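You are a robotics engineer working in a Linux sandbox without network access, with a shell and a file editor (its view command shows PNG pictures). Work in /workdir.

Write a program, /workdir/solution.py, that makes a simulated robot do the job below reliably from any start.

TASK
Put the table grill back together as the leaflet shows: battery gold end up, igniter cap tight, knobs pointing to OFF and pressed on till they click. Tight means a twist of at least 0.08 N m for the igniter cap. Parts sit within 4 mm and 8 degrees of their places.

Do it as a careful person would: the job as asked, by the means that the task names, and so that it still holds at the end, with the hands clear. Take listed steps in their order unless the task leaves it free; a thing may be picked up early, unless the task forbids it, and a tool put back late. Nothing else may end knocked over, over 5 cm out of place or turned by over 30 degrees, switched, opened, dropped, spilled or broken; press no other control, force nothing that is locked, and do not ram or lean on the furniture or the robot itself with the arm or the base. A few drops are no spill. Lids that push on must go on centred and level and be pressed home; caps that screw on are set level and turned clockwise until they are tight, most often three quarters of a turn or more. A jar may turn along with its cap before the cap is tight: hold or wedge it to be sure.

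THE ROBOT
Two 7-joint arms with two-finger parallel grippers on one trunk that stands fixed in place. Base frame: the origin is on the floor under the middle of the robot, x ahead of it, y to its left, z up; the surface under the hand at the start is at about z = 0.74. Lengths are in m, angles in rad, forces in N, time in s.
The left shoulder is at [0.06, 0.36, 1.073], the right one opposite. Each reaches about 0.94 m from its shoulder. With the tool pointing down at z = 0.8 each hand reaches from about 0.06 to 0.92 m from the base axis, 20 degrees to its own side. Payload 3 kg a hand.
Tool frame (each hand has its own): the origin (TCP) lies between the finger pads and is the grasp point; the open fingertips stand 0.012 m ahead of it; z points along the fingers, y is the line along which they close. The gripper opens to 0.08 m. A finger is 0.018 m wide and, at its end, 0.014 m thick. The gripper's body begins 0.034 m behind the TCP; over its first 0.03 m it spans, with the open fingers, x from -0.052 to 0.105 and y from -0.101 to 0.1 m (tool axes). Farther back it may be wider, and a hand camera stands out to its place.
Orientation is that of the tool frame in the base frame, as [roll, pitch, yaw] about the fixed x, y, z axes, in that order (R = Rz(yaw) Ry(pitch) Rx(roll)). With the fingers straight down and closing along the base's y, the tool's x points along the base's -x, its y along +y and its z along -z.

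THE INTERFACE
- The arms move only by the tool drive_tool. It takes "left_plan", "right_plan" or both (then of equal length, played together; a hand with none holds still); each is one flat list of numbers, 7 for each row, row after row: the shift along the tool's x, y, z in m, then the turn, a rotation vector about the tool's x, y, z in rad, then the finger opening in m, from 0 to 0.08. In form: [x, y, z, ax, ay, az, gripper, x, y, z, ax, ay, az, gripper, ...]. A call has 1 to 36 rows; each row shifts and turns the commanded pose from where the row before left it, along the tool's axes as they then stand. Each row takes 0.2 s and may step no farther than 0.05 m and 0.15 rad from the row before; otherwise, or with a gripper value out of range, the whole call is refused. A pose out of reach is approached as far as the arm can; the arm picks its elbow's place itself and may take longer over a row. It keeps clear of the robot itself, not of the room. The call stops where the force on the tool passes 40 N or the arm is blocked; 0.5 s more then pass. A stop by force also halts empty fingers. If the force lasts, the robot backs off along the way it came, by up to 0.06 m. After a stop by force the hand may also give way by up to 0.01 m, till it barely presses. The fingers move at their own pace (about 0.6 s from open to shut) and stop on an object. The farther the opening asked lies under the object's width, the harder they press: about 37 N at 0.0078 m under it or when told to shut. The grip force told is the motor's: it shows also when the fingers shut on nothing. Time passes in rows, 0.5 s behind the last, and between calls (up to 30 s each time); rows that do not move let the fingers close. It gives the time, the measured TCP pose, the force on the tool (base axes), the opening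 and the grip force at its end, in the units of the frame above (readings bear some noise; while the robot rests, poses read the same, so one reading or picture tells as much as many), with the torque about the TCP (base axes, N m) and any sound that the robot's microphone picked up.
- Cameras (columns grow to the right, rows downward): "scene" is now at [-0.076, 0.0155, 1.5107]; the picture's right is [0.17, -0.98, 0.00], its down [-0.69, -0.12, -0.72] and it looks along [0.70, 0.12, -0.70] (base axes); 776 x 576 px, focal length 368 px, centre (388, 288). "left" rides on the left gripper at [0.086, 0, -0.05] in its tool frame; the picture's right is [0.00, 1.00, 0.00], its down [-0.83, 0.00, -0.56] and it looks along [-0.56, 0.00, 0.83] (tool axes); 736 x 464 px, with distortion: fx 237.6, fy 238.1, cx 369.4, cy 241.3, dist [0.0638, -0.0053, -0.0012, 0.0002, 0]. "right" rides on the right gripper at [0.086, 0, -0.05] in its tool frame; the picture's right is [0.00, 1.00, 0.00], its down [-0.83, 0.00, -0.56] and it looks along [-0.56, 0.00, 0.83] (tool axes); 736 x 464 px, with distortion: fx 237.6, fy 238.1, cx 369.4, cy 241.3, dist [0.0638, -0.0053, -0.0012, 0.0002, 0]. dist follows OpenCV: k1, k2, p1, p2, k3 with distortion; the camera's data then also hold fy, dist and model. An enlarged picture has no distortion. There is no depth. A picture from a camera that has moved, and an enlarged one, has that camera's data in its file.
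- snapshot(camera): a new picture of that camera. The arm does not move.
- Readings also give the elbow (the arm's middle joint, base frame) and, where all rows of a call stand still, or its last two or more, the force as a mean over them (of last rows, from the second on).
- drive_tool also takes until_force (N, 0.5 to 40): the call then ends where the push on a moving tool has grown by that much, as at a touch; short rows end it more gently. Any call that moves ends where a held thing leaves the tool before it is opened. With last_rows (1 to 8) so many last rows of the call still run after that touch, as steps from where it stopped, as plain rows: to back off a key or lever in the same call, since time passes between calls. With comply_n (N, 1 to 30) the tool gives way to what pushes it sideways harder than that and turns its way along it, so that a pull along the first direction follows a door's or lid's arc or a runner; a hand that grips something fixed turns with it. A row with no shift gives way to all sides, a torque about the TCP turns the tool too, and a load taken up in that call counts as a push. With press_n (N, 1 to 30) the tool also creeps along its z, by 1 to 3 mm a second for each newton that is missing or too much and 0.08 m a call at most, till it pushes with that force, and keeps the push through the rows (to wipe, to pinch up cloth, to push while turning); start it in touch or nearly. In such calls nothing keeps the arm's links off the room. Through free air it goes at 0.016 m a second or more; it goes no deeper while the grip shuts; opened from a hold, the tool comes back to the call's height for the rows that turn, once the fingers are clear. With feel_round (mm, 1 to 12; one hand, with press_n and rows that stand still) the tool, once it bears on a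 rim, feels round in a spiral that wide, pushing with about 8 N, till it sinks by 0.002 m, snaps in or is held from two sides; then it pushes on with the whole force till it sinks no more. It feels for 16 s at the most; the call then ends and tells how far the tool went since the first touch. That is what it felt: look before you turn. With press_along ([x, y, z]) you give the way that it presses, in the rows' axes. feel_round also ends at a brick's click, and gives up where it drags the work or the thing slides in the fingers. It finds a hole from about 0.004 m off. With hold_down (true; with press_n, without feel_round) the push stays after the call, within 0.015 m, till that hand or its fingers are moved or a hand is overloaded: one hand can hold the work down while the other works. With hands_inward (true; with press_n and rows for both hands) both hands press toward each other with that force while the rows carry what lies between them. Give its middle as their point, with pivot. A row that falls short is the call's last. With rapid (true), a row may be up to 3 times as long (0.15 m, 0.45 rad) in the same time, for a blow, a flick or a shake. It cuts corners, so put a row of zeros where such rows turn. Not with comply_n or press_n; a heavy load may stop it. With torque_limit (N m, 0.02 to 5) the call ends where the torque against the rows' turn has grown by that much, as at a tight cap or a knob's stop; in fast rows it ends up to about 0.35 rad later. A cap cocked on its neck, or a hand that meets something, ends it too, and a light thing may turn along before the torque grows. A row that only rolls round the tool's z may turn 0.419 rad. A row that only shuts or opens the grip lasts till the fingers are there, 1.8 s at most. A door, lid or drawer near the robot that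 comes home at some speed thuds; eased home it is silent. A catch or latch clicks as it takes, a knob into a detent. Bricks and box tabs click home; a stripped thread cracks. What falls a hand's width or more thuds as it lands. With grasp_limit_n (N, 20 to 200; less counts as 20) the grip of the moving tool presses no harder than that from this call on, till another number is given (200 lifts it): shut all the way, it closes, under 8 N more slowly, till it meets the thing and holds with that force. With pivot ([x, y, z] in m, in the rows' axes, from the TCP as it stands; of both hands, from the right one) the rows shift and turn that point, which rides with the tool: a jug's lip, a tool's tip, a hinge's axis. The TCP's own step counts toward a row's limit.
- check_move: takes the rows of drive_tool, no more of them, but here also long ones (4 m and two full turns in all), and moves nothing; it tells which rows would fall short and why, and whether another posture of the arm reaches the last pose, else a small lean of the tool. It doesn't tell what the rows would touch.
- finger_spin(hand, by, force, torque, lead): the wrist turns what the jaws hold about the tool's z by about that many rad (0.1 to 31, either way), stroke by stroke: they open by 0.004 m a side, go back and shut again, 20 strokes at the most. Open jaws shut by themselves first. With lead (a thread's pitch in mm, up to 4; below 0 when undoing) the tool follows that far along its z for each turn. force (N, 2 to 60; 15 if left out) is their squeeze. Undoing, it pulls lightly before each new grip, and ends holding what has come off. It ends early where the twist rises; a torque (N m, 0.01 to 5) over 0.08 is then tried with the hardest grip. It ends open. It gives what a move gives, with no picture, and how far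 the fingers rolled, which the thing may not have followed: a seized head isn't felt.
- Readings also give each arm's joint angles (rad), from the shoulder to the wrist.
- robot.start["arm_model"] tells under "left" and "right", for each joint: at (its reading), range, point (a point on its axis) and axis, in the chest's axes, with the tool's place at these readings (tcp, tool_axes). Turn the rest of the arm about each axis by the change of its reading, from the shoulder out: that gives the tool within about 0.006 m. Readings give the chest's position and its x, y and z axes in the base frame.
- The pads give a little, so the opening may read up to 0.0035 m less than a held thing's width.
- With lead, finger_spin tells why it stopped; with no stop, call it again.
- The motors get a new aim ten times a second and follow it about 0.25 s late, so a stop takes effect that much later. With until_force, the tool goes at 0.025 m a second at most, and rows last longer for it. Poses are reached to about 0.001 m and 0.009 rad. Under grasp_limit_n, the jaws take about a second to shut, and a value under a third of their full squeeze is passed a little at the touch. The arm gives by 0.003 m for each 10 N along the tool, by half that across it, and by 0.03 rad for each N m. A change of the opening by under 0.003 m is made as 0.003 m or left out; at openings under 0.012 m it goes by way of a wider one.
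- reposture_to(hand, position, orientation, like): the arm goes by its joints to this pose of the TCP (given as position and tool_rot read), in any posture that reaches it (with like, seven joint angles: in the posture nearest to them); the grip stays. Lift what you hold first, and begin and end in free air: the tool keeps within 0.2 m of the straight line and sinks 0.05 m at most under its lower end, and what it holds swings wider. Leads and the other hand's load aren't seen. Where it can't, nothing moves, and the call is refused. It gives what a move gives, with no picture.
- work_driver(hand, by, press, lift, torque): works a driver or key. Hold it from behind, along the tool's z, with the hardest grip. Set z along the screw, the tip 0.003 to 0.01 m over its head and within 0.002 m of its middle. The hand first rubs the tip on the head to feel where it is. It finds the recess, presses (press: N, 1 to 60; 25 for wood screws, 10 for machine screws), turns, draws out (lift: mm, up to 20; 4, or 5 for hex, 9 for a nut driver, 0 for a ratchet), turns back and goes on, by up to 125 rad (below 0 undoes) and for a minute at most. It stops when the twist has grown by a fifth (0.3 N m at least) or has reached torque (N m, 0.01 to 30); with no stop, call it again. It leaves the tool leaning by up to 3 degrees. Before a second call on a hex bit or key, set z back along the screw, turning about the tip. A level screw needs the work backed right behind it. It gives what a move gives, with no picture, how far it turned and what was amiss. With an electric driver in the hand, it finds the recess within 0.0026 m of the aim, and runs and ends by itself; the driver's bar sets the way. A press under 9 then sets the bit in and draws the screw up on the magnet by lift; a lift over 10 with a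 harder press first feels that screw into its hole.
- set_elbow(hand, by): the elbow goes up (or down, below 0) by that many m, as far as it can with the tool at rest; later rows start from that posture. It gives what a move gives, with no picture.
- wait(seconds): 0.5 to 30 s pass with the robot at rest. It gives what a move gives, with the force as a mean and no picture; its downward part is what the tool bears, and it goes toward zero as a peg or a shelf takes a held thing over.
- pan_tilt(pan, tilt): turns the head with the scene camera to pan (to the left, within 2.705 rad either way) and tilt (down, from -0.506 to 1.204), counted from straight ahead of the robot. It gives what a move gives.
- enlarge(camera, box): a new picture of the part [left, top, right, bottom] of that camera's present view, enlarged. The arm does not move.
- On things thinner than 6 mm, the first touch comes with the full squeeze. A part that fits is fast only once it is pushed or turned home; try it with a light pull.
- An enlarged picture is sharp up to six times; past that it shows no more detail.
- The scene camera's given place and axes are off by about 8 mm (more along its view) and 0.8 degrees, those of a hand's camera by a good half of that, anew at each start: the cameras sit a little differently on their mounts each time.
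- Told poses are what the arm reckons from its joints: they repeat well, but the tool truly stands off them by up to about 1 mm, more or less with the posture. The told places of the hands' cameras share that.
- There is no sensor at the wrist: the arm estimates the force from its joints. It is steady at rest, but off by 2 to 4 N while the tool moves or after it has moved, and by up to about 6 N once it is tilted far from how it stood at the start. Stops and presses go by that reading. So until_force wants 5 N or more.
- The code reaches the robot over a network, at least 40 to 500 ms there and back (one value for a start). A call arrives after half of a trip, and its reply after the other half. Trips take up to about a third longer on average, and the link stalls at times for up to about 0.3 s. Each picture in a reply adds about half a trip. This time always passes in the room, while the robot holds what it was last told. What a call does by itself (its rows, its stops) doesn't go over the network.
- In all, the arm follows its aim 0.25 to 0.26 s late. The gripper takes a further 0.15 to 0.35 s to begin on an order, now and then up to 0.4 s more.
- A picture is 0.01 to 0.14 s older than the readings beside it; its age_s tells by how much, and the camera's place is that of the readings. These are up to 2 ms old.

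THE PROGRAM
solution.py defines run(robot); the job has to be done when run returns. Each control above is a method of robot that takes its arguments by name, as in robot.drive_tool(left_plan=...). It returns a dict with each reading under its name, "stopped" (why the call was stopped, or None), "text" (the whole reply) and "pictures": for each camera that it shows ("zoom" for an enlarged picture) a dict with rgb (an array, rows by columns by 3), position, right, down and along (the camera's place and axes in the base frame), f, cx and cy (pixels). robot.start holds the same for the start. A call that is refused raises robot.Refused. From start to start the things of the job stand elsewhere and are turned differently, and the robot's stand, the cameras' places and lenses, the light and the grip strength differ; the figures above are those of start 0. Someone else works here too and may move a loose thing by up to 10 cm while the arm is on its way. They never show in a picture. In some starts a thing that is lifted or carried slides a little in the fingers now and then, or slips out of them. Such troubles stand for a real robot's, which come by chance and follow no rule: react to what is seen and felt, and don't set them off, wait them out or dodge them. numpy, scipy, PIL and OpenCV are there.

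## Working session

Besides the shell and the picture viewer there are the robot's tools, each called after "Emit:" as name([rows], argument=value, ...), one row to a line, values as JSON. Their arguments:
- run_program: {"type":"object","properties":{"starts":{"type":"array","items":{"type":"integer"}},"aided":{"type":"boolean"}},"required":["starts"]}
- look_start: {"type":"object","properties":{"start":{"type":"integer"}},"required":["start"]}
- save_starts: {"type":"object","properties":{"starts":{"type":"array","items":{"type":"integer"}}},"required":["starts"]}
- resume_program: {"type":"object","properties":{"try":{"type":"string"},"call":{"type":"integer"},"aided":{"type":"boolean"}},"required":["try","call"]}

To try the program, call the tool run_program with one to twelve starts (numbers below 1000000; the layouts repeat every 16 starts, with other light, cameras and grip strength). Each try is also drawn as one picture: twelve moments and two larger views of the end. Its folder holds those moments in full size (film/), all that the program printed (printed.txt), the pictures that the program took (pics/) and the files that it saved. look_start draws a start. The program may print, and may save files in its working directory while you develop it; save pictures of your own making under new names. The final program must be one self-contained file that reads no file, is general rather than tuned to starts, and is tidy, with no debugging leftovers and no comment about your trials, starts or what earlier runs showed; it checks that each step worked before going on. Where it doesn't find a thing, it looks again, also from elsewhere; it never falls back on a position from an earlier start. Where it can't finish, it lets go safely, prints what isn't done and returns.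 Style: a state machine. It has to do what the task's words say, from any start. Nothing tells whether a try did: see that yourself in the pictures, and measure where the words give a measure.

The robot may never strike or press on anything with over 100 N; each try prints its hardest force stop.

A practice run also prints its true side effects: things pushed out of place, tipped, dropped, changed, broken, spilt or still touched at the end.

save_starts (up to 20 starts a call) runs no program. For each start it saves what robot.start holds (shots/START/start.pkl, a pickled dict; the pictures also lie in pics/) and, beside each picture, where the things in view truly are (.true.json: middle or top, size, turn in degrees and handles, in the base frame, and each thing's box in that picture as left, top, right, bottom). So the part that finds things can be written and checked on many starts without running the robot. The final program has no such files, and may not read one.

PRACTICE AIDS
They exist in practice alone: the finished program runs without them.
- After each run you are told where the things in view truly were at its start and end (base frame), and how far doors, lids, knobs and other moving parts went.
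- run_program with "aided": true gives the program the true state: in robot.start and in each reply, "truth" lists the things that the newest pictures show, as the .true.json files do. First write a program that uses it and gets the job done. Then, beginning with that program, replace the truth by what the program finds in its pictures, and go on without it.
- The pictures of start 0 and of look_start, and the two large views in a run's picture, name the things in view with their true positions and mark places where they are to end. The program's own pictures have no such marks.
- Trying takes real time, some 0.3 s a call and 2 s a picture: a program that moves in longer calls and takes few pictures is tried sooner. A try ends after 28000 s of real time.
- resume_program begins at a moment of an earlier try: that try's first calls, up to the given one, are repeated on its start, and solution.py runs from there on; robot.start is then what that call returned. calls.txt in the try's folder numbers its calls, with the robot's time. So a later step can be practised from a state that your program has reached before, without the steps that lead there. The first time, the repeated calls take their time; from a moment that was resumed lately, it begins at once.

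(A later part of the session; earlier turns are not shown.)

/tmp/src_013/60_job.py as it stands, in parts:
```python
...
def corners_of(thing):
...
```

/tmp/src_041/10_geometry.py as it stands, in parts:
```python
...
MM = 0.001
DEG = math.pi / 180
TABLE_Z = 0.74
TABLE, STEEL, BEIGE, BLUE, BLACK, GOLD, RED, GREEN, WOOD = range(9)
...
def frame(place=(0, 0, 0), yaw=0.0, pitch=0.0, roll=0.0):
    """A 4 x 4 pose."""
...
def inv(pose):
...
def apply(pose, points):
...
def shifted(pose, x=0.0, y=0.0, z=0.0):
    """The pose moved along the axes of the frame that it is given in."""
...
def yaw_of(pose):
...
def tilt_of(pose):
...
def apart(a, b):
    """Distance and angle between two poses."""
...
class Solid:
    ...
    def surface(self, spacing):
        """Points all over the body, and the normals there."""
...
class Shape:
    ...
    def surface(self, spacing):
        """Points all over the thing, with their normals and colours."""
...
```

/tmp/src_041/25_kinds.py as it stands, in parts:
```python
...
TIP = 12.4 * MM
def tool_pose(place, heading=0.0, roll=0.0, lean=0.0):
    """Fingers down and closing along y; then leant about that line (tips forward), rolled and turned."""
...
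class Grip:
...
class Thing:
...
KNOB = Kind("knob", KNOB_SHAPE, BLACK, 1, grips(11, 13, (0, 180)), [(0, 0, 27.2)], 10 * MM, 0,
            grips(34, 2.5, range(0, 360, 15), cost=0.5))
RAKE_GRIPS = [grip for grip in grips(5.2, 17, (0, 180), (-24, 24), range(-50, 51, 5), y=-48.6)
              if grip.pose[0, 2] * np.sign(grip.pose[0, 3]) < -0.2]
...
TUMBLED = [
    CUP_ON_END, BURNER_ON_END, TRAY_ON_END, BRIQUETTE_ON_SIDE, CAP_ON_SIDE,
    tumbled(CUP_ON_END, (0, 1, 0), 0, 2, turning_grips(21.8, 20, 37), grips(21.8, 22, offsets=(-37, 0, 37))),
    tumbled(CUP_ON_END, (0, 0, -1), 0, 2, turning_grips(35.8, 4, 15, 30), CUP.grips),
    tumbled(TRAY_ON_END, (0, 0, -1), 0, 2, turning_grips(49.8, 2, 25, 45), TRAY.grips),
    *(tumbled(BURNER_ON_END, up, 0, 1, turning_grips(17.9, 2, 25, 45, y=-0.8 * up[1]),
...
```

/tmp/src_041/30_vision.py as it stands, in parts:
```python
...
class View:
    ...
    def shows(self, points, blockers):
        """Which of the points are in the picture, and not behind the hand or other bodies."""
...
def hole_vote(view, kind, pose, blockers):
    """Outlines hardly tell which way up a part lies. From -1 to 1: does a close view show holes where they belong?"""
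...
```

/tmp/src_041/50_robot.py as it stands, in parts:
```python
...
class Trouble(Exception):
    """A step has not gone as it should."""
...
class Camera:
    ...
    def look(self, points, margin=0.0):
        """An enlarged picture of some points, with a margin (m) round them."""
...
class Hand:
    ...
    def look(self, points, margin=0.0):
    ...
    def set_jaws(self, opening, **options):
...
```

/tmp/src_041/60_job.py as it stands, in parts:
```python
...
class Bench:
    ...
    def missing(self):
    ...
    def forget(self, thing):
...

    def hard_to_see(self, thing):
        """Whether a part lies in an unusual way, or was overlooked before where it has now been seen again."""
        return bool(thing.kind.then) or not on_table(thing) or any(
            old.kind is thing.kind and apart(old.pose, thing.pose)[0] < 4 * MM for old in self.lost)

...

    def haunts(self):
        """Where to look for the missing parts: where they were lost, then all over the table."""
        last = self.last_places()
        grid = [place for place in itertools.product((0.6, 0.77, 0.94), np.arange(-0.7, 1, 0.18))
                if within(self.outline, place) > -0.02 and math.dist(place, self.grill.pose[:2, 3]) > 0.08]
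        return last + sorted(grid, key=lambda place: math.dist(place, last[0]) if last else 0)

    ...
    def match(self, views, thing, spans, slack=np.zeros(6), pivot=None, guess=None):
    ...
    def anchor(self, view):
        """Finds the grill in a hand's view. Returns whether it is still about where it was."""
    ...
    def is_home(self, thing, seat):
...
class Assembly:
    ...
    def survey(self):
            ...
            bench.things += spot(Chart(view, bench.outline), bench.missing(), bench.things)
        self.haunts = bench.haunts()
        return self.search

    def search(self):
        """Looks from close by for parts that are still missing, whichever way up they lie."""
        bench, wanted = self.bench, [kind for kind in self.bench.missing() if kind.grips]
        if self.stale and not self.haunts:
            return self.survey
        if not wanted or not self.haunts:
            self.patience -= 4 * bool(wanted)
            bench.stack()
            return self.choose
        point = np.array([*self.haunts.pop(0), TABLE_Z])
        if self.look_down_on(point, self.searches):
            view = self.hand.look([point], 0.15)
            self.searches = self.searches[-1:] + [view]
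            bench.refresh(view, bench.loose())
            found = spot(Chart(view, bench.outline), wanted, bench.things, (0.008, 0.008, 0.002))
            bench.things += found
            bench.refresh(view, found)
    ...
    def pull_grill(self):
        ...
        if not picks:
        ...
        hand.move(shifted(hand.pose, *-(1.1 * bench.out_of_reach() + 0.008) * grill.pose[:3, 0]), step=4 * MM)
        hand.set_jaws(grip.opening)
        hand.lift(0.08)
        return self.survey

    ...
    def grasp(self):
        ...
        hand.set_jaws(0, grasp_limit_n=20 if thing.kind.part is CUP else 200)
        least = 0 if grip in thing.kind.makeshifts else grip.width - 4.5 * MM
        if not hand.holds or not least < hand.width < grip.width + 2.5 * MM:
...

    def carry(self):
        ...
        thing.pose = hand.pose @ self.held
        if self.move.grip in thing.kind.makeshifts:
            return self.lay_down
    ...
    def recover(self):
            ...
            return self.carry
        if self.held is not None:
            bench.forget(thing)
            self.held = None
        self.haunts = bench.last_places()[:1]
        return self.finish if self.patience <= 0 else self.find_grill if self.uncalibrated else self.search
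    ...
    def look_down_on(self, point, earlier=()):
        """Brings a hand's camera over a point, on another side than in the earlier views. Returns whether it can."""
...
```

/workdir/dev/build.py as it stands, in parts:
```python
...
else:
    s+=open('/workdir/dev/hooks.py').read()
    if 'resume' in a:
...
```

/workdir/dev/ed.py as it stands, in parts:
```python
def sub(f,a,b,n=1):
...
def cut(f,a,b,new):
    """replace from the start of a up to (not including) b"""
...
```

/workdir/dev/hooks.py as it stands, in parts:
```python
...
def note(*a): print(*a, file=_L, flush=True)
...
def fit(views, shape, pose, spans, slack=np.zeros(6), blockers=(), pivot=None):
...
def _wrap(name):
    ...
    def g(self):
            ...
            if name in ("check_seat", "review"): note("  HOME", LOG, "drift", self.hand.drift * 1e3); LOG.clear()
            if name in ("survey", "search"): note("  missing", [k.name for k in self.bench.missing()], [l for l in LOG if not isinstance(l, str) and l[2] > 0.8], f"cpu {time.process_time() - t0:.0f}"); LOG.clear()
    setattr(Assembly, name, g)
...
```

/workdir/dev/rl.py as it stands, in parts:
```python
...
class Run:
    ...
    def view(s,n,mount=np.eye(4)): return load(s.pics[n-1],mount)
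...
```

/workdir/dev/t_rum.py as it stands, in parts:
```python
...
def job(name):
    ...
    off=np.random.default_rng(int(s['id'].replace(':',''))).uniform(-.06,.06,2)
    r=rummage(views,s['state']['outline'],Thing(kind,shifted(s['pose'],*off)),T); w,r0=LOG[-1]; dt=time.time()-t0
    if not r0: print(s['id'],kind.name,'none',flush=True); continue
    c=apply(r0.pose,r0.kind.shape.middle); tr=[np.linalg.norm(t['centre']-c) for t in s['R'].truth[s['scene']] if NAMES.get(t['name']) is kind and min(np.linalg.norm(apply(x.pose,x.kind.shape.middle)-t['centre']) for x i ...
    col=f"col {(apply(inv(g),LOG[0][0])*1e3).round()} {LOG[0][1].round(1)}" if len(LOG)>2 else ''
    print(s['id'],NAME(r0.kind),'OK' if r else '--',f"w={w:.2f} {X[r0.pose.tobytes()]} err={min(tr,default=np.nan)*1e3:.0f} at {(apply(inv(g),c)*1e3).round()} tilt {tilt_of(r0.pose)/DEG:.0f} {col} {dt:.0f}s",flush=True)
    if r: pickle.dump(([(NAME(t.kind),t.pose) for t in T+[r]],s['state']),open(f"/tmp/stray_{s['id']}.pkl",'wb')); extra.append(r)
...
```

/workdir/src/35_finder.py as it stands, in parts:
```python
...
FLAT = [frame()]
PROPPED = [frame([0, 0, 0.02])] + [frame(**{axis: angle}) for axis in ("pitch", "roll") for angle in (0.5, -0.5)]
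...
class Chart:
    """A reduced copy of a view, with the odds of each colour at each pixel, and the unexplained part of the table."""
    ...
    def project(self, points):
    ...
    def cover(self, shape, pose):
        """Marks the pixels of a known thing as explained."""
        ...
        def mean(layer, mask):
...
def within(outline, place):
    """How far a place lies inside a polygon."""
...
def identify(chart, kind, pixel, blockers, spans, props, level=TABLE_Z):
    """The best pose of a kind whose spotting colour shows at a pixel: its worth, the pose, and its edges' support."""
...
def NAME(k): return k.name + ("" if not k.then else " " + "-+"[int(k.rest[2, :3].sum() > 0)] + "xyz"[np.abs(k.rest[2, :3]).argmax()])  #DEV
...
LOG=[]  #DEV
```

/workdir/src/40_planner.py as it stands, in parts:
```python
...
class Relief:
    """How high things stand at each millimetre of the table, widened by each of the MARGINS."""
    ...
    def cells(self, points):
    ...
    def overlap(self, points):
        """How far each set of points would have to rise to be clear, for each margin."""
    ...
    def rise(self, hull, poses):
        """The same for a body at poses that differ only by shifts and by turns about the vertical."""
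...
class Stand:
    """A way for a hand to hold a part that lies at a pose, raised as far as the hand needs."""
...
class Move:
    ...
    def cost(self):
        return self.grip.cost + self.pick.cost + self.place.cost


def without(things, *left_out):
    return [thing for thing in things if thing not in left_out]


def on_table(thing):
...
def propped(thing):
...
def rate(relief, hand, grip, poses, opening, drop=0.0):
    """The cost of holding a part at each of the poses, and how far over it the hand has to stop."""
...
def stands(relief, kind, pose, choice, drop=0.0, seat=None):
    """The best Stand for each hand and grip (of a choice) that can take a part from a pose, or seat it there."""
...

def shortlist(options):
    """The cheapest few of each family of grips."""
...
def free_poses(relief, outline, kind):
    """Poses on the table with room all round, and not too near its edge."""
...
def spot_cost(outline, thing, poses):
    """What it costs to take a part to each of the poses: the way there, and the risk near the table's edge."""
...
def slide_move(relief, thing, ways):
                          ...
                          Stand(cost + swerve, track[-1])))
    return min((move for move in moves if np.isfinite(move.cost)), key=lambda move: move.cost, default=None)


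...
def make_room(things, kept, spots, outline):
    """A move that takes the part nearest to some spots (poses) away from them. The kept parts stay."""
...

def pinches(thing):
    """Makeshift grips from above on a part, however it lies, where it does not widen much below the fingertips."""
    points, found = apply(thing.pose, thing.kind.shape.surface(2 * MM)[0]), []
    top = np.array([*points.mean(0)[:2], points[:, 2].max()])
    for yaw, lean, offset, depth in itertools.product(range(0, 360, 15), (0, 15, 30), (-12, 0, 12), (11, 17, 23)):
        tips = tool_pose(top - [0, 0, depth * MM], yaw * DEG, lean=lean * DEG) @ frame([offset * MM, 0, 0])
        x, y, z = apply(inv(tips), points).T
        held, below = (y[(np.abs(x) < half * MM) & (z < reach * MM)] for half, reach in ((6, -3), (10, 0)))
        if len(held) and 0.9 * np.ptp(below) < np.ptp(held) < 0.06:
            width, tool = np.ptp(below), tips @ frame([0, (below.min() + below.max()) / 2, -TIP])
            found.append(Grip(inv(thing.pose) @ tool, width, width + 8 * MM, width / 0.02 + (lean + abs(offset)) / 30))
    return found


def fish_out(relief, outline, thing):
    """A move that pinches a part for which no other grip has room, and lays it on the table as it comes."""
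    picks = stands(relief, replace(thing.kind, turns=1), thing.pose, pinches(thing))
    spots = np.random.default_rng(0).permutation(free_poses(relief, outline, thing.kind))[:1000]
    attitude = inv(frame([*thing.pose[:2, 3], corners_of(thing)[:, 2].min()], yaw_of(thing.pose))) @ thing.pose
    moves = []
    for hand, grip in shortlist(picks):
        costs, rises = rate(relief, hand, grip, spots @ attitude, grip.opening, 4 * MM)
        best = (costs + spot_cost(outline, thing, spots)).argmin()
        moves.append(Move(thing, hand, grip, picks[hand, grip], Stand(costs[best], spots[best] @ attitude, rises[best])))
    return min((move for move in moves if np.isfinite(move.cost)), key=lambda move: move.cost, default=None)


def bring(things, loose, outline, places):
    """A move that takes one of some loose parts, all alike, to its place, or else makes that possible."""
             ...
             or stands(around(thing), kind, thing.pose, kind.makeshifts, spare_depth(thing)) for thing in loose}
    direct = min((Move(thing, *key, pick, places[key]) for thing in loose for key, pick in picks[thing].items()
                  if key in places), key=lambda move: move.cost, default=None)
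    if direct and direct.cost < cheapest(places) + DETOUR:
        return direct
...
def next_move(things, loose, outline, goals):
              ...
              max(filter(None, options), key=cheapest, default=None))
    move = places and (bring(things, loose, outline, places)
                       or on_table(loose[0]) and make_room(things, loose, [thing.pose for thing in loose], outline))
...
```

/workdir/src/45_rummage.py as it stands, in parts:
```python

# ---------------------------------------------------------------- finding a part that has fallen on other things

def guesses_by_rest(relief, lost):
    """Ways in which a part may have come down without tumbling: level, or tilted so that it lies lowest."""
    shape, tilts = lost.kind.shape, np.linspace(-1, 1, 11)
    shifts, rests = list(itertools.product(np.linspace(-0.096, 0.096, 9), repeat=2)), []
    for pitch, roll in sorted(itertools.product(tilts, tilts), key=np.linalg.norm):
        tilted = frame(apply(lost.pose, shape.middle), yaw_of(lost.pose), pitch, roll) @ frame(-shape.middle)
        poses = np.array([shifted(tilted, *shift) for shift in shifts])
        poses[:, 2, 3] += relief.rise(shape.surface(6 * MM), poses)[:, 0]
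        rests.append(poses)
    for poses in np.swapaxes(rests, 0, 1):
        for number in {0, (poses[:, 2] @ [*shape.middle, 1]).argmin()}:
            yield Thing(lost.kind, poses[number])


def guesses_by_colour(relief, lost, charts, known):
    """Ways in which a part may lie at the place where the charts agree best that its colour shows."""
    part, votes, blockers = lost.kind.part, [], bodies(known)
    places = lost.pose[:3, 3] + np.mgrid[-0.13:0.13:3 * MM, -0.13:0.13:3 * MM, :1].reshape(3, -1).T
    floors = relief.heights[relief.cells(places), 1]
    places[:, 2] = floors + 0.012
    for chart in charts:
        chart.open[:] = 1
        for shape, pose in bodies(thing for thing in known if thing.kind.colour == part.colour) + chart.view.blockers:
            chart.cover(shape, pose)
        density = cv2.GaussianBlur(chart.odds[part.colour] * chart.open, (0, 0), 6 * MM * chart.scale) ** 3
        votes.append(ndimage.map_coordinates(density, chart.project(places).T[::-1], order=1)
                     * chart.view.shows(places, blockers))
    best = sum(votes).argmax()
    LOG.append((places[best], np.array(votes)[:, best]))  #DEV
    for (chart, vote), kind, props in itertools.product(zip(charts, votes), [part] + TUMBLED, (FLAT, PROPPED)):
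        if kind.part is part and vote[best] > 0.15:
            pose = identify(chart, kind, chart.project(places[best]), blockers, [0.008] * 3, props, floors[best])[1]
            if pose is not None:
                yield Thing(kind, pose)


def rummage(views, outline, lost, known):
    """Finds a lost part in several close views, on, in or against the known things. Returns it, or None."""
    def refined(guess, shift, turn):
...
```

```bash
cd /workdir; python3 - <<'E'
exec(open('dev/ed.py').read())
f='src/40_planner.py'
cut(f,'def pinches(thing):','def bring(things, loose','''def pinches(thing):
    """Makeshift grips from above on a part, however it lies, where it does not widen much toward the fingertips."""
    points, found = apply(thing.pose, thing.kind.shape.surface(2 * MM)[0]), []
    top, size = np.array([*points.mean(0)[:2], points[:, 2].max()]), np.ptp(points, axis=0)
    for yaw, lean, offset, depth in itertools.product(np.arange(24) * 15 * DEG, (0, 0.25, 0.5), np.arange(-2, 3) / 6,
                                                      np.arange(0.009, min(size[2], 0.025), 0.0035)):
        tips = tool_pose(top - [0, 0, depth], yaw, lean=lean) @ frame([offset * size.max(), 0, 0])
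        x, y, z = apply(inv(tips), points).T
        held, all_of_it = (y[(np.abs(x) < half * MM) & (z < reach * MM)] for half, reach in ((6, -3), (10, 0)))
        if len(held) and 0.9 * (width := np.ptp(all_of_it)) < np.ptp(held) < 0.06:
            tool = tips @ frame([0, all_of_it.min() + width / 2, -TIP])
            cost = 50 * width + 2 * (lean + abs(offset)) + 0.015 / depth
            found.append(Grip(inv(thing.pose) @ tool, width, max(width + 8 * MM, 13 * MM), cost))
    return found


def fish_out(relief, outline, thing):
    """A move that pinches a part for which no other grip has room, and lays it on the table as it comes."""
    picks, moves = stands(relief, replace(thing.kind, turns=1), thing.pose, pinches(thing)), []
    spots = np.random.default_rng(0).permutation(free_poses(relief, outline, thing.kind))[:1000]
    poses = spots @ inv(frame([*thing.pose[:2, 3], corners_of(thing)[:, 2].min()], yaw_of(thing.pose))) @ thing.pose
    for hand, grip in shortlist(picks):
        costs = rate(relief, hand, grip, poses, grip.opening, 4 * MM)[0] + spot_cost(outline, thing, spots)
        moves.append(Move(thing, hand, grip, picks[hand, grip], Stand(costs.min(), poses[costs.argmin()])))
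    return best_of(moves)


''')
sub(f,'''    return min((move for move in moves if np.isfinite(move.cost)), key=lambda move: move.cost, default=None)
''','''    return best_of(moves)
''')
sub(f,'''def shortlist(options):''','''def best_of(moves):
    return min((move for move in moves if np.isfinite(move.cost)), key=lambda move: move.cost, default=None)


def shortlist(options):''')
sub(f,'''    direct = min((Move(thing, *key, pick, places[key]) for thing in loose for key, pick in picks[thing].items()
                  if key in places), key=lambda move: move.cost, default=None)
''','''    direct = best_of(Move(thing, *key, pick, places[key])
                     for thing in loose for key, pick in picks[thing].items() if key in places)
''')
cut(f,'''    move = places and (bring(things''',None,'''    move = bring(things, loose, outline, places)
    if places and not move and on_table(loose[0]):
        move = make_room(things, loose, [thing.pose for thing in loose], outline)
    if not move and (kind.then or propped(loose[0])):
        move = fish_out(Relief(without(things, loose[0])), outline, loose[0])
    return move
''')
sub(f,'''        return self.grip.cost + self.pick.cost + self.place.cost
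''','''        return self.grip.cost + self.pick.cost + self.place.cost

    @property
    def makeshift(self):
        return self.grip not in self.thing.kind.grips + RAKE_GRIPS
''')
f='src/60_job.py'
sub(f,'least = 0 if grip in thing.kind.makeshifts else','least = 0 if self.move.makeshift else')
sub(f,'if self.move.grip in thing.kind.makeshifts:','if self.move.makeshift:')
sub(f,'''            hand.set_jaws(grip.opening)
            raise Trouble(f"the {thing.kind.name} is not between''','''            hand.set_jaws(grip.opening)
            self.bench.forget(thing)
            raise Trouble(f"the {thing.kind.name} is not between''')
cut(f,'    def hard_to_see(','    def haunts(','''    def losses_at(self, thing):
        """How often a part has been lost at the very place where it has now been seen again."""
        return sum(old.kind is thing.kind and apart(old.pose, thing.pose)[0] < 5 * MM for old in self.lost)

    def hard_to_see(self, thing):
        return bool(thing.kind.then or self.losses_at(thing)) or not on_table(thing)

    def sought(self):
        """The last two lost parts that are like missing ones."""
        return [thing for thing in self.lost if thing.kind.part in self.missing()][:2]

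    def last_places(self):
        return [thing.pose[:2, 3] for thing in self.sought()]

''')
sub(f,'''        self.haunts = bench.haunts()
        return self.search
''','''        self.haunts = bench.haunts()
        return self.look_round if bench.sought() else self.search

    def look_round(self):
        """Looks from three sides where a part was lost: it may have fallen into the grill, or even into a seat."""
        bench, lost, views = self.bench, self.bench.sought()[0], []
        point = np.array([*lost.pose[:2, 3], TABLE_Z + 0.08])
        while len(views) < 3 and self.look_down_on(point, views):
            views.append(self.hand.look([point], 0.15))
            bench.anchor(views[-1])
        thing = views and rummage(views, bench.outline, lost, bench.things)
        if thing and bench.losses_at(thing) < 3:
            bench.things.append(thing)
            for seat in bench.seats:
                if not seat.thing and seat.kind is thing.kind is not KNOB and bench.is_home(thing, seat):
                    self.thing, self.seat, self.views = thing, seat, []
                    return self.change_view
        return self.search
''')
sub(f,'''        if self.held is not None:
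            bench.forget(thing)
            self.held = None
''','''        if self.held is not None:
            thing.pose, self.held = hand.pose @ self.held, None
            bench.forget(thing)
''')
open('src/45_rummage.py','w').write('''

# ---------------------------------------------------------------- finding a part that has fallen on other things

def guesses_by_rest(relief, lost):
    """Ways in which a part may have come down without tumbling: level, or tilted so that it lies lowest."""
    shape, tilts = lost.kind.shape, np.linspace(-1, 1, 11)
    shifts, rests = list(itertools.product(np.linspace(-0.096, 0.096, 9), repeat=2)), []
    for pitch, roll in sorted(itertools.product(tilts, tilts), key=np.linalg.norm):
        tilted = frame(apply(lost.pose, shape.middle), yaw_of(lost.pose), pitch, roll) @ frame(-shape.middle)
        poses = np.array([shifted(tilted, *shift) for shift in shifts])
        poses[:, 2, 3] += relief.rise(shape.surface(6 * MM), poses)[:, 0]
        rests.append(poses)
    for poses in np.swapaxes(rests, 0, 1):
        for number in {0, (poses[:, 2] @ [*shape.middle, 1]).argmin()}:
            yield Thing(lost.kind, poses[number])


def guesses_by_colour(relief, outline, lost, charts, blockers):
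    """Ways in which a part may lie at the place where the charts agree best that its colour shows."""
    places = lost.pose[:3, 3] + np.mgrid[-0.13:0.13:3 * MM, -0.13:0.13:3 * MM, :1].reshape(3, -1).T
    part, votes, floors = lost.kind.part, [], relief.heights[relief.cells(places), 1]
    places[:, 2] = floors + 0.012
    for chart in charts:
        density = cv2.GaussianBlur(chart.odds[part.colour] * chart.open, (0, 0), 6 * MM * chart.scale) ** 3
        votes.append(ndimage.map_coordinates(density, chart.project(places).T[::-1], order=1)
                     * chart.view.shows(places, blockers))
    best = (sum(votes) * [within(outline, place) > 0 for place in places]).argmax()
    LOG.append(f"colour {places[best].round(3).tolist()} {np.array(votes)[:, best].round(1)}")  #DEV
    for (chart, vote), kind, props in itertools.product(zip(charts, votes), [part] + TUMBLED, (FLAT, PROPPED)):
        if kind.part is part and vote[best] > 0.15:
            pose = identify(chart, kind, chart.project(places[best]), blockers, [0.008] * 3, props, floors[best])[1]
            if pose is not None:
                yield Thing(kind, pose)


def rummage(views, outline, lost, known):
    """Finds a lost part in several close views, on, in or against the known things. Returns it, or None."""
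    def refined(guess, shift, turn):
        kind, spans = guess.kind, [shift] * 3 + [turn, turn, 1.5 * turn]
        pose, support = fit(views, kind.shape, guess.pose, spans, blockers=blockers)
        points = apply(pose, kind.shape.surface(6 * MM)[0][::3])
        buried = (relief.overlap(points[:, None])[:, 0] > 3 * MM).mean()
        shown = sum(view.shows(points, blockers).mean() for view in views)
        looks = max((chart.match(kind.shape, pose, 0)[1] for chart in charts), default=0.7)
        looks += 0.4 * np.mean([hole_vote(view, kind, pose, blockers) for view in views])
        doubt = max(buried - 0.3, 0) + 0.3 * max(1.3 - shown, 0) + 0.04 * tilt_of(pose)
        X[pose.tobytes()] = f"s{support:.2f} b{buried:.2f} v{shown:.1f} l{looks:.2f}"  #DEV
        return support + 0.5 * looks - doubt, Thing(kind, pose)

    relief, blockers, colour = Relief(known), bodies(known), lost.kind.colour
    charts = [Chart(view, outline) for view in views if colour != STEEL]
    for chart in charts:
        chart.open[:] = 1
        for shape, pose in bodies(thing for thing in known if thing.kind.colour == colour) + chart.view.blockers:
            chart.cover(shape, pose)
    guesses = guesses_by_colour(relief, outline, lost, charts, blockers) if charts else guesses_by_rest(relief, lost)
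    rough = sorted((refined(guess, 0.013, 0.2) for guess in guesses), key=lambda result: -result[0])
    worth, thing = max((refined(guess, 0.005, 0.06) for _, guess in rough[:5]), key=lambda result: result[0],
                       default=(0, None))
    LOG.append(f"rummage {thing and NAME(thing.kind)} w={worth:.2f} {thing and X[thing.pose.tobytes()]} {thing and apply(thing.pose, thing.kind.shape.middle).round(3).tolist()} tilt {thing and round(tilt_of(thing.pose) / DEG)}"); X["last"] = worth, thing  #DEV
    return thing if worth > 1.0 else None
X = {}  #DEV
''')
cut('dev/t_rum.py',"    r=rummage","    if not r0",'''    r=rummage(views,s['state']['outline'],Thing(kind,shifted(s['pose'],*off)),T); w,r0=X['last']; dt=time.time()-t0
''')
cut('dev/t_rum.py',"    col=f","    print(s['id'],NAME","    col=''\n")
sub('dev/hooks.py','''            if name in ("survey", "search"):''','''            if name == "look_round": note("  RUMMAGE", LOG, f"cpu {time.process_time() - t0:.0f}"); LOG.clear()
            if name in ("survey", "search"):''')
E
python3 dev/t_stray.py | grep -e 5062:149 -e 5067:82 -e 5068:157 -e 5069:14 -e 5071:172; rm /tmp/rum.t; (time python3 dev/t_rum.py battery cap knob tray briq > /tmp/rum.txt 2>&1) 2>/tmp/rum.t & for i in $(seq 52); do [ -s /tmp/rum.t ] && break; sleep 10; done; wc -l /tmp/rum.txt
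```

```text
5062:149 battery +x tilt16  stray battery +x r h-176 l-1 x-15 o23 c3.1 (0.717,-0.107 h-15 c1.1)->(0.784,-0.248 h64 c0.4) RELAY 2s
5067:82 tray tilt1  stray None 1s
5068:157 briquette tilt47  stray None 1s
5069:142 knob +y tilt3  stray knob +y r h-17 l12 x-12 o44 c3.6 (0.719,0.045 h60 c2.5)->(0.780,-0.121 h73 c0.4) RELAY 2s
5069:147 knob tilt33  stray knob r h58 l1 x5 o50 c2.7 (0.715,0.025 h60 c0.4)->(0.777,-0.130 h113 c0.4) RELAY 2s
5071:172 briquette tilt1  stray briquette l h-110 l-1 x-1 o48 c3.1 (0.732,0.091 h-60 c2.5)->(0.788,0.408 h10 c0.7) RELAY 2s
22 /tmp/rum.txt
```

```bash
cd /workdir; for i in $(seq 57); do [ -s /tmp/rum.t ] && break; sleep 10; done; sort /tmp/rum.txt
```

```text
5061:140 battery none
5062:149 battery +x OK w=1.27 s0.94 b0.00 v1.8 l0.66 err=nan at [-85. -92.  66.] tilt 0  13s
5062:154 igniter cap OK w=1.20 s0.91 b0.03 v1.9 l0.58 err=nan at [-88. -26.  76.] tilt 0  22s
5062:159 knob OK w=1.18 s0.83 b0.01 v2.0 l0.70 err=nan at [-84.  77.  77.] tilt 0  57s
5063:211 igniter cap +x -- w=0.66 s0.49 b0.00 v1.8 l0.36 err=nan at [-141.  -14.   59.] tilt 21  20s
5063:216 knob -y -- w=0.73 s0.50 b0.00 v2.0 l0.46 err=nan at [-137.  -14.   72.] tilt 4  57s
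5063:221 knob -y -- w=0.75 s0.53 b0.00 v2.0 l0.45 err=nan at [-137.  -11.   72.] tilt 6  56s
5064:85 tray OK w=1.15 s0.88 b0.05 v1.4 l0.55 err=39 at [77. 62. 65.] tilt 9  44s
5064:90 tray none
5064:95 briquette -z -- w=0.93 s0.75 b0.20 v1.1 l0.44 err=1 at [ 90. -85.  39.] tilt 2  26s
5065:133 battery +x OK w=1.24 s0.97 b0.02 v1.7 l0.53 err=nan at [-104.   -9.   66.] tilt 0  14s
5065:138 igniter cap +x -- w=0.72 s0.59 b0.00 v2.7 l0.30 err=nan at [-11. -68. 119.] tilt 28  9s
5065:143 knob -y -- w=0.32 s0.53 b0.62 v1.7 l0.24 err=nan at [-24.   2.  43.] tilt 7  47s
5066:129 briquette +y -- w=0.79 s0.57 b0.00 v2.9 l0.50 err=14 at [42. -3. 73.] tilt 42  78s
5067:82 tray OK w=1.21 s0.93 b0.03 v1.6 l0.56 err=39 at [76. 57. 61.] tilt 1  68s
5067:87 briquette OK w=1.20 s0.84 b0.06 v1.9 l0.73 err=1 at [ 94. -55.  71.] tilt 1  52s
5067:92 briquette OK w=1.21 s0.83 b0.00 v2.1 l0.76 err=1 at [ 49. -66.  79.] tilt 0  54s
5068:147 briquette OK w=1.33 s0.86 b0.14 v2.5 l0.95 err=1 at [ 18. -56.  71.] tilt 1  78s
5068:157 briquette OK w=1.17 s0.77 b0.14 v2.9 l0.87 err=1 at [-15.  10.  66.] tilt 47  66s
5069:137 igniter cap OK w=1.25 s0.95 b0.08 v2.0 l0.60 err=nan at [-86.   0.  82.] tilt 0  29s
5069:142 knob -y OK w=1.08 s0.80 b0.00 v1.9 l0.56 err=nan at [-75. -39.  76.] tilt 2  76s
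5069:147 knob OK w=1.22 s0.89 b0.00 v2.0 l0.71 err=nan at [-95. -66.  80.] tilt 33  55s
5070:128 briquette +x -- w=0.83 s0.67 b0.36 v1.4 l0.43 err=5 at [-17. -99.  50.] tilt 1  76s
5070:147 briquette +x -- w=0.76 s0.58 b0.11 v2.2 l0.39 err=17 at [ 47. -93.  59.] tilt 26  76s
5071:172 briquette OK w=1.24 s0.84 b0.01 v3.0 l0.80 err=1 at [16.  6. 62.] tilt 1  49s
5071:179 briquette OK w=1.24 s0.84 b0.16 v2.1 l0.80 err=1 at [56. 56. 71.] tilt 1  74s
```

```bash
cd /workdir && ls -la . src dev && wc -l src/*.py solution.py && cat src/45_rummage.py
```

```text
.:
total 156
drwxr-xr-x  10 agent agent   4096 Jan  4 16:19 .
drwxr-xr-x  22 root  root    4096 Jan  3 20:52 ..
drwxr-xr-x   2 agent agent   4096 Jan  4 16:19 __pycache__
drwxr-xr-x   3 agent agent   4096 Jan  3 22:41 data
drwxr-xr-x   2 agent agent   4096 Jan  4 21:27 dev
drwxr-xr-x   2 agent agent   4096 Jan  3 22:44 pics
drwxr-xr-x 204 agent agent  12288 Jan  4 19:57 runs
drwxr-xr-x  78 agent agent   4096 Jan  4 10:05 shots
-rw-r--r--   1 agent agent 110564 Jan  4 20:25 solution.py
drwxr-xr-x   2 agent agent   4096 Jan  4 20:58 src
drwxr-xr-x   3 agent agent   4096 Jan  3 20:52 start0

dev:
total 276
drwxr-xr-x  2 agent agent 4096 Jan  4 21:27 .
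drwxr-xr-x 10 agent agent 4096 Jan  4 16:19 ..
-rw-r--r--  1 agent agent  863 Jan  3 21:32 build.py
-rw-r--r--  1 agent agent  931 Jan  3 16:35 e1.py
-rw-r--r--  1 agent agent 1031 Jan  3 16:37 e2.py
-rw-r--r--  1 agent agent 1299 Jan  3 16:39 e3.py
-rw-r--r--  1 agent agent 2004 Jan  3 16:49 e4.py
-rw-r--r--  1 agent agent 2305 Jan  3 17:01 e5.py
-rw-r--r--  1 agent agent 2675 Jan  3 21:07 e6.py
-rw-r--r--  1 agent agent  287 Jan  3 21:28 ed.py
-rw-r--r--  1 agent agent  378 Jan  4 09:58 end.py
-rw-r--r--  1 agent agent  380 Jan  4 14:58 endf.py
-rw-r--r--  1 agent agent 2615 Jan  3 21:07 explib.py
-rw-r--r--  1 agent agent  913 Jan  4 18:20 fr.py
-rw-r--r--  1 agent agent 1041 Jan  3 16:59 grill.json
-rw-r--r--  1 agent agent  224 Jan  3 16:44 he0.npy
-rw-r--r--  1 agent agent  256 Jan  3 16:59 hl.npy
-rw-r--r--  1 agent agent 6435 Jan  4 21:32 hooks.py
-rw-r--r--  1 agent agent  256 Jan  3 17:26 hr.npy
-rw-r--r--  1 agent agent 1587 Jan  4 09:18 lg.py
-rw-r--r--  1 agent agent  459 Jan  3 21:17 lib.py
-rw-r--r--  1 agent agent 3959 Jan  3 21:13 m_grill.py
-rw-r--r--  1 agent agent 1500 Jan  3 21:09 m_knob.py
-rw-r--r--  1 agent agent 3103 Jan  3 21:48 m_new.py
-rw-r--r--  1 agent agent 1354 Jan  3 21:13 m_pad.py
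-rw-r--r--  1 agent agent 3700 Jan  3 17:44 m_parts.py
-rw-r--r--  1 agent agent 1381 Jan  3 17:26 m_right.py
-rw-r--r--  1 agent agent 2991 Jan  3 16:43 meas.py
-rw-r--r--  1 agent agent  722 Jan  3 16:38 mont.py
-rw-r--r--  1 agent agent 1287 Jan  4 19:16 mv.py
-rw-r--r--  1 agent agent 1765 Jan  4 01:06 rl.py
-rw-r--r--  1 agent agent  694 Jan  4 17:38 seq.py
-rw-r--r--  1 agent agent  496 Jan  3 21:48 sf.py
-rw-r--r--  1 agent agent 4113 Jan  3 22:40 shapefit.py
-rw-r--r--  1 agent agent  728 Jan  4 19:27 sm.py
-rw-r--r--  1 agent agent  860 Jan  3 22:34 t3.py
-rw-r--r--  1 agent agent 1560 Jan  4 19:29 t_bare.py
-rw-r--r--  1 agent agent 1300 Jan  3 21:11 t_cal.py
-rw-r--r--  1 agent agent 2633 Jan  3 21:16 t_col.py
-rw-r--r--  1 agent agent 1232 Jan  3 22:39 t_cup.py
-rw-r--r--  1 agent agent 1315 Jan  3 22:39 t_err.py
-rw-r--r--  1 agent agent 1734 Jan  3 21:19 t_find.py
-rw-r--r--  1 agent agent  815 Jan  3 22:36 t_geo.py
-rw-r--r--  1 agent agent 1690 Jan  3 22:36 t_hard.py
-rw-r--r--  1 agent agent 2040 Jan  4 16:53 t_mem.py
-rw-r--r--  1 agent agent 1230 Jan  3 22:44 t_no.py
-rw-r--r--  1 agent agent 2087 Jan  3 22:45 t_plan.py
-rw-r--r--  1 agent agent  768 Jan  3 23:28 t_post.py
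-rw-r--r--  1 agent agent 1645 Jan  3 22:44 t_re.py
-rw-r--r--  1 agent agent 1768 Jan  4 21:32 t_rum.py
-rw-r--r--  1 agent agent 1626 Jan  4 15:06 t_sim.py
-rw-r--r--  1 agent agent 1791 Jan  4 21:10 t_slip.py
-rw-r--r--  1 agent agent 1034 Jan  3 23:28 t_stat.py
-rw-r--r--  1 agent agent  732 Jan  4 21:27 t_stray.py
-rw-r--r--  1 agent agent 1071 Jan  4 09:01 t_sur.py
-rw-r--r--  1 agent agent  608 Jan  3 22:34 t_truth.py
-rw-r--r--  1 agent agent 1677 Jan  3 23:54 t_tum.py
-rw-r--r--  1 agent agent 1428 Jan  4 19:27 t_up.py
-rw-r--r--  1 agent agent 1158 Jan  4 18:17 tl.py
-rw-r--r--  1 agent agent 1142 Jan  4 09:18 x_chaos.py
-rw-r--r--  1 agent agent 1762 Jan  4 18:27 x_ingrill.py
-rw-r--r--  1 agent agent 1065 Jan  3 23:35 x_roll.py
-rw-r--r--  1 agent agent   97 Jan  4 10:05 x_stop.py
-rw-r--r--  1 agent agent 1897 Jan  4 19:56 x_touch.py
-rw-r--r--  1 agent agent  182 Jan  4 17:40 x_trays.py
-rw-r--r--  1 agent agent 2458 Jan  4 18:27 x_tumble.py
-rw-r--r--  1 agent agent  202 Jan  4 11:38 x_until.py

src:
total 140
drwxr-xr-x  2 agent agent  4096 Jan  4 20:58 .
drwxr-xr-x 10 agent agent  4096 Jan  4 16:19 ..
-rw-r--r--  1 agent agent 10356 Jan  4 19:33 10_geometry.py
-rw-r--r--  1 agent agent  6479 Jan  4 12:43 20_shapes.py
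-rw-r--r--  1 agent agent  8579 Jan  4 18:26 25_kinds.py
-rw-r--r--  1 agent agent 11830 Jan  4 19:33 30_vision.py
-rw-r--r--  1 agent agent 11862 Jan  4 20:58 35_finder.py
-rw-r--r--  1 agent agent 25765 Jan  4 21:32 40_planner.py
-rw-r--r--  1 agent agent  4184 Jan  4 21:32 45_rummage.py
-rw-r--r--  1 agent agent  7333 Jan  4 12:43 50_robot.py
-rw-r--r--  1 agent agent 32408 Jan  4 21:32 60_job.py
   237 src/10_geometry.py
   104 src/20_shapes.py
   166 src/25_kinds.py
   220 src/30_vision.py
   200 src/35_finder.py
   493 src/40_planner.py
    63 src/45_rummage.py
   160 src/50_robot.py
   631 src/60_job.py
  2143 solution.py
  4417 total


# ---------------------------------------------------------------- finding a part that has fallen on other things

def guesses_by_rest(relief, lost):
    """Ways in which a part may have come down without tumbling: level, or tilted so that it lies lowest."""
    shape, tilts = lost.kind.shape, np.linspace(-1, 1, 11)
    shifts, rests = list(itertools.product(np.linspace(-0.096, 0.096, 9), repeat=2)), []
    for pitch, roll in sorted(itertools.product(tilts, tilts), key=np.linalg.norm):
        tilted = frame(apply(lost.pose, shape.middle), yaw_of(lost.pose), pitch, roll) @ frame(-shape.middle)
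        poses = np.array([shifted(tilted, *shift) for shift in shifts])
        poses[:, 2, 3] += relief.rise(shape.surface(6 * MM), poses)[:, 0]
        rests.append(poses)
    for poses in np.swapaxes(rests, 0, 1):
        for number in {0, (poses[:, 2] @ [*shape.middle, 1]).argmin()}:
            yield Thing(lost.kind, poses[number])


def guesses_by_colour(relief, outline, lost, charts, blockers):
    """Ways in which a part may lie at the place where the charts agree best that its colour shows."""
    places = lost.pose[:3, 3] + np.mgrid[-0.13:0.13:3 * MM, -0.13:0.13:3 * MM, :1].reshape(3, -1).T
    part, votes, floors = lost.kind.part, [], relief.heights[relief.cells(places), 1]
    places[:, 2] = floors + 0.012
    for chart in charts:
        density = cv2.GaussianBlur(chart.odds[part.colour] * chart.open, (0, 0), 6 * MM * chart.scale) ** 3
        votes.append(ndimage.map_coordinates(density, chart.project(places).T[::-1], order=1)
                     * chart.view.shows(places, blockers))
    best = (sum(votes) * [within(outline, place) > 0 for place in places]).argmax()
    LOG.append(f"colour {places[best].round(3).tolist()} {np.array(votes)[:, best].round(1)}")  #DEV
    for (chart, vote), kind, props in itertools.product(zip(charts, votes), [part] + TUMBLED, (FLAT, PROPPED)):
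        if kind.part is part and vote[best] > 0.15:
            pose = identify(chart, kind, chart.project(places[best]), blockers, [0.008] * 3, props, floors[best])[1]
            if pose is not None:
                yield Thing(kind, pose)


def rummage(views, outline, lost, known):
    """Finds a lost part in several close views, on, in or against the known things. Returns it, or None."""
    def refined(guess, shift, turn):
        kind, spans = guess.kind, [shift] * 3 + [turn, turn, 1.5 * turn]
        pose, support = fit(views, kind.shape, guess.pose, spans, blockers=blockers)
        points = apply(pose, kind.shape.surface(6 * MM)[0][::3])
        buried = (relief.overlap(points[:, None])[:, 0] > 3 * MM).mean()
        shown = sum(view.shows(points, blockers).mean() for view in views)
        looks = max((chart.match(kind.shape, pose, 0)[1] for chart in charts), default=0.7)
        looks += 0.4 * np.mean([hole_vote(view, kind, pose, blockers) for view in views])
        doubt = max(buried - 0.3, 0) + 0.3 * max(1.3 - shown, 0) + 0.04 * tilt_of(pose)
        X[pose.tobytes()] = f"s{support:.2f} b{buried:.2f} v{shown:.1f} l{looks:.2f}"  #DEV
        return support + 0.5 * looks - doubt, Thing(kind, pose)

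    relief, blockers, colour = Relief(known), bodies(known), lost.kind.colour
    charts = [Chart(view, outline) for view in views if colour != STEEL]
    for chart in charts:
        chart.open[:] = 1
        for shape, pose in bodies(thing for thing in known if thing.kind.colour == colour) + chart.view.blockers:
            chart.cover(shape, pose)
    guesses = guesses_by_colour(relief, outline, lost, charts, blockers) if charts else guesses_by_rest(relief, lost)
    rough = sorted((refined(guess, 0.013, 0.2) for guess in guesses), key=lambda result: -result[0])
    worth, thing = max((refined(guess, 0.005, 0.06) for _, guess in rough[:5]), key=lambda result: result[0],
                       default=(0, None))
    LOG.append(f"rummage {thing and NAME(thing.kind)} w={worth:.2f} {thing and X[thing.pose.tobytes()]} {thing and apply(thing.pose, thing.kind.shape.middle).round(3).tolist()} tilt {thing and round(tilt_of(thing.pose) / DEG)}"); X["last"] = worth, thing  #DEV
    return thing if worth > 1.0 else None
X = {}  #DEV
```

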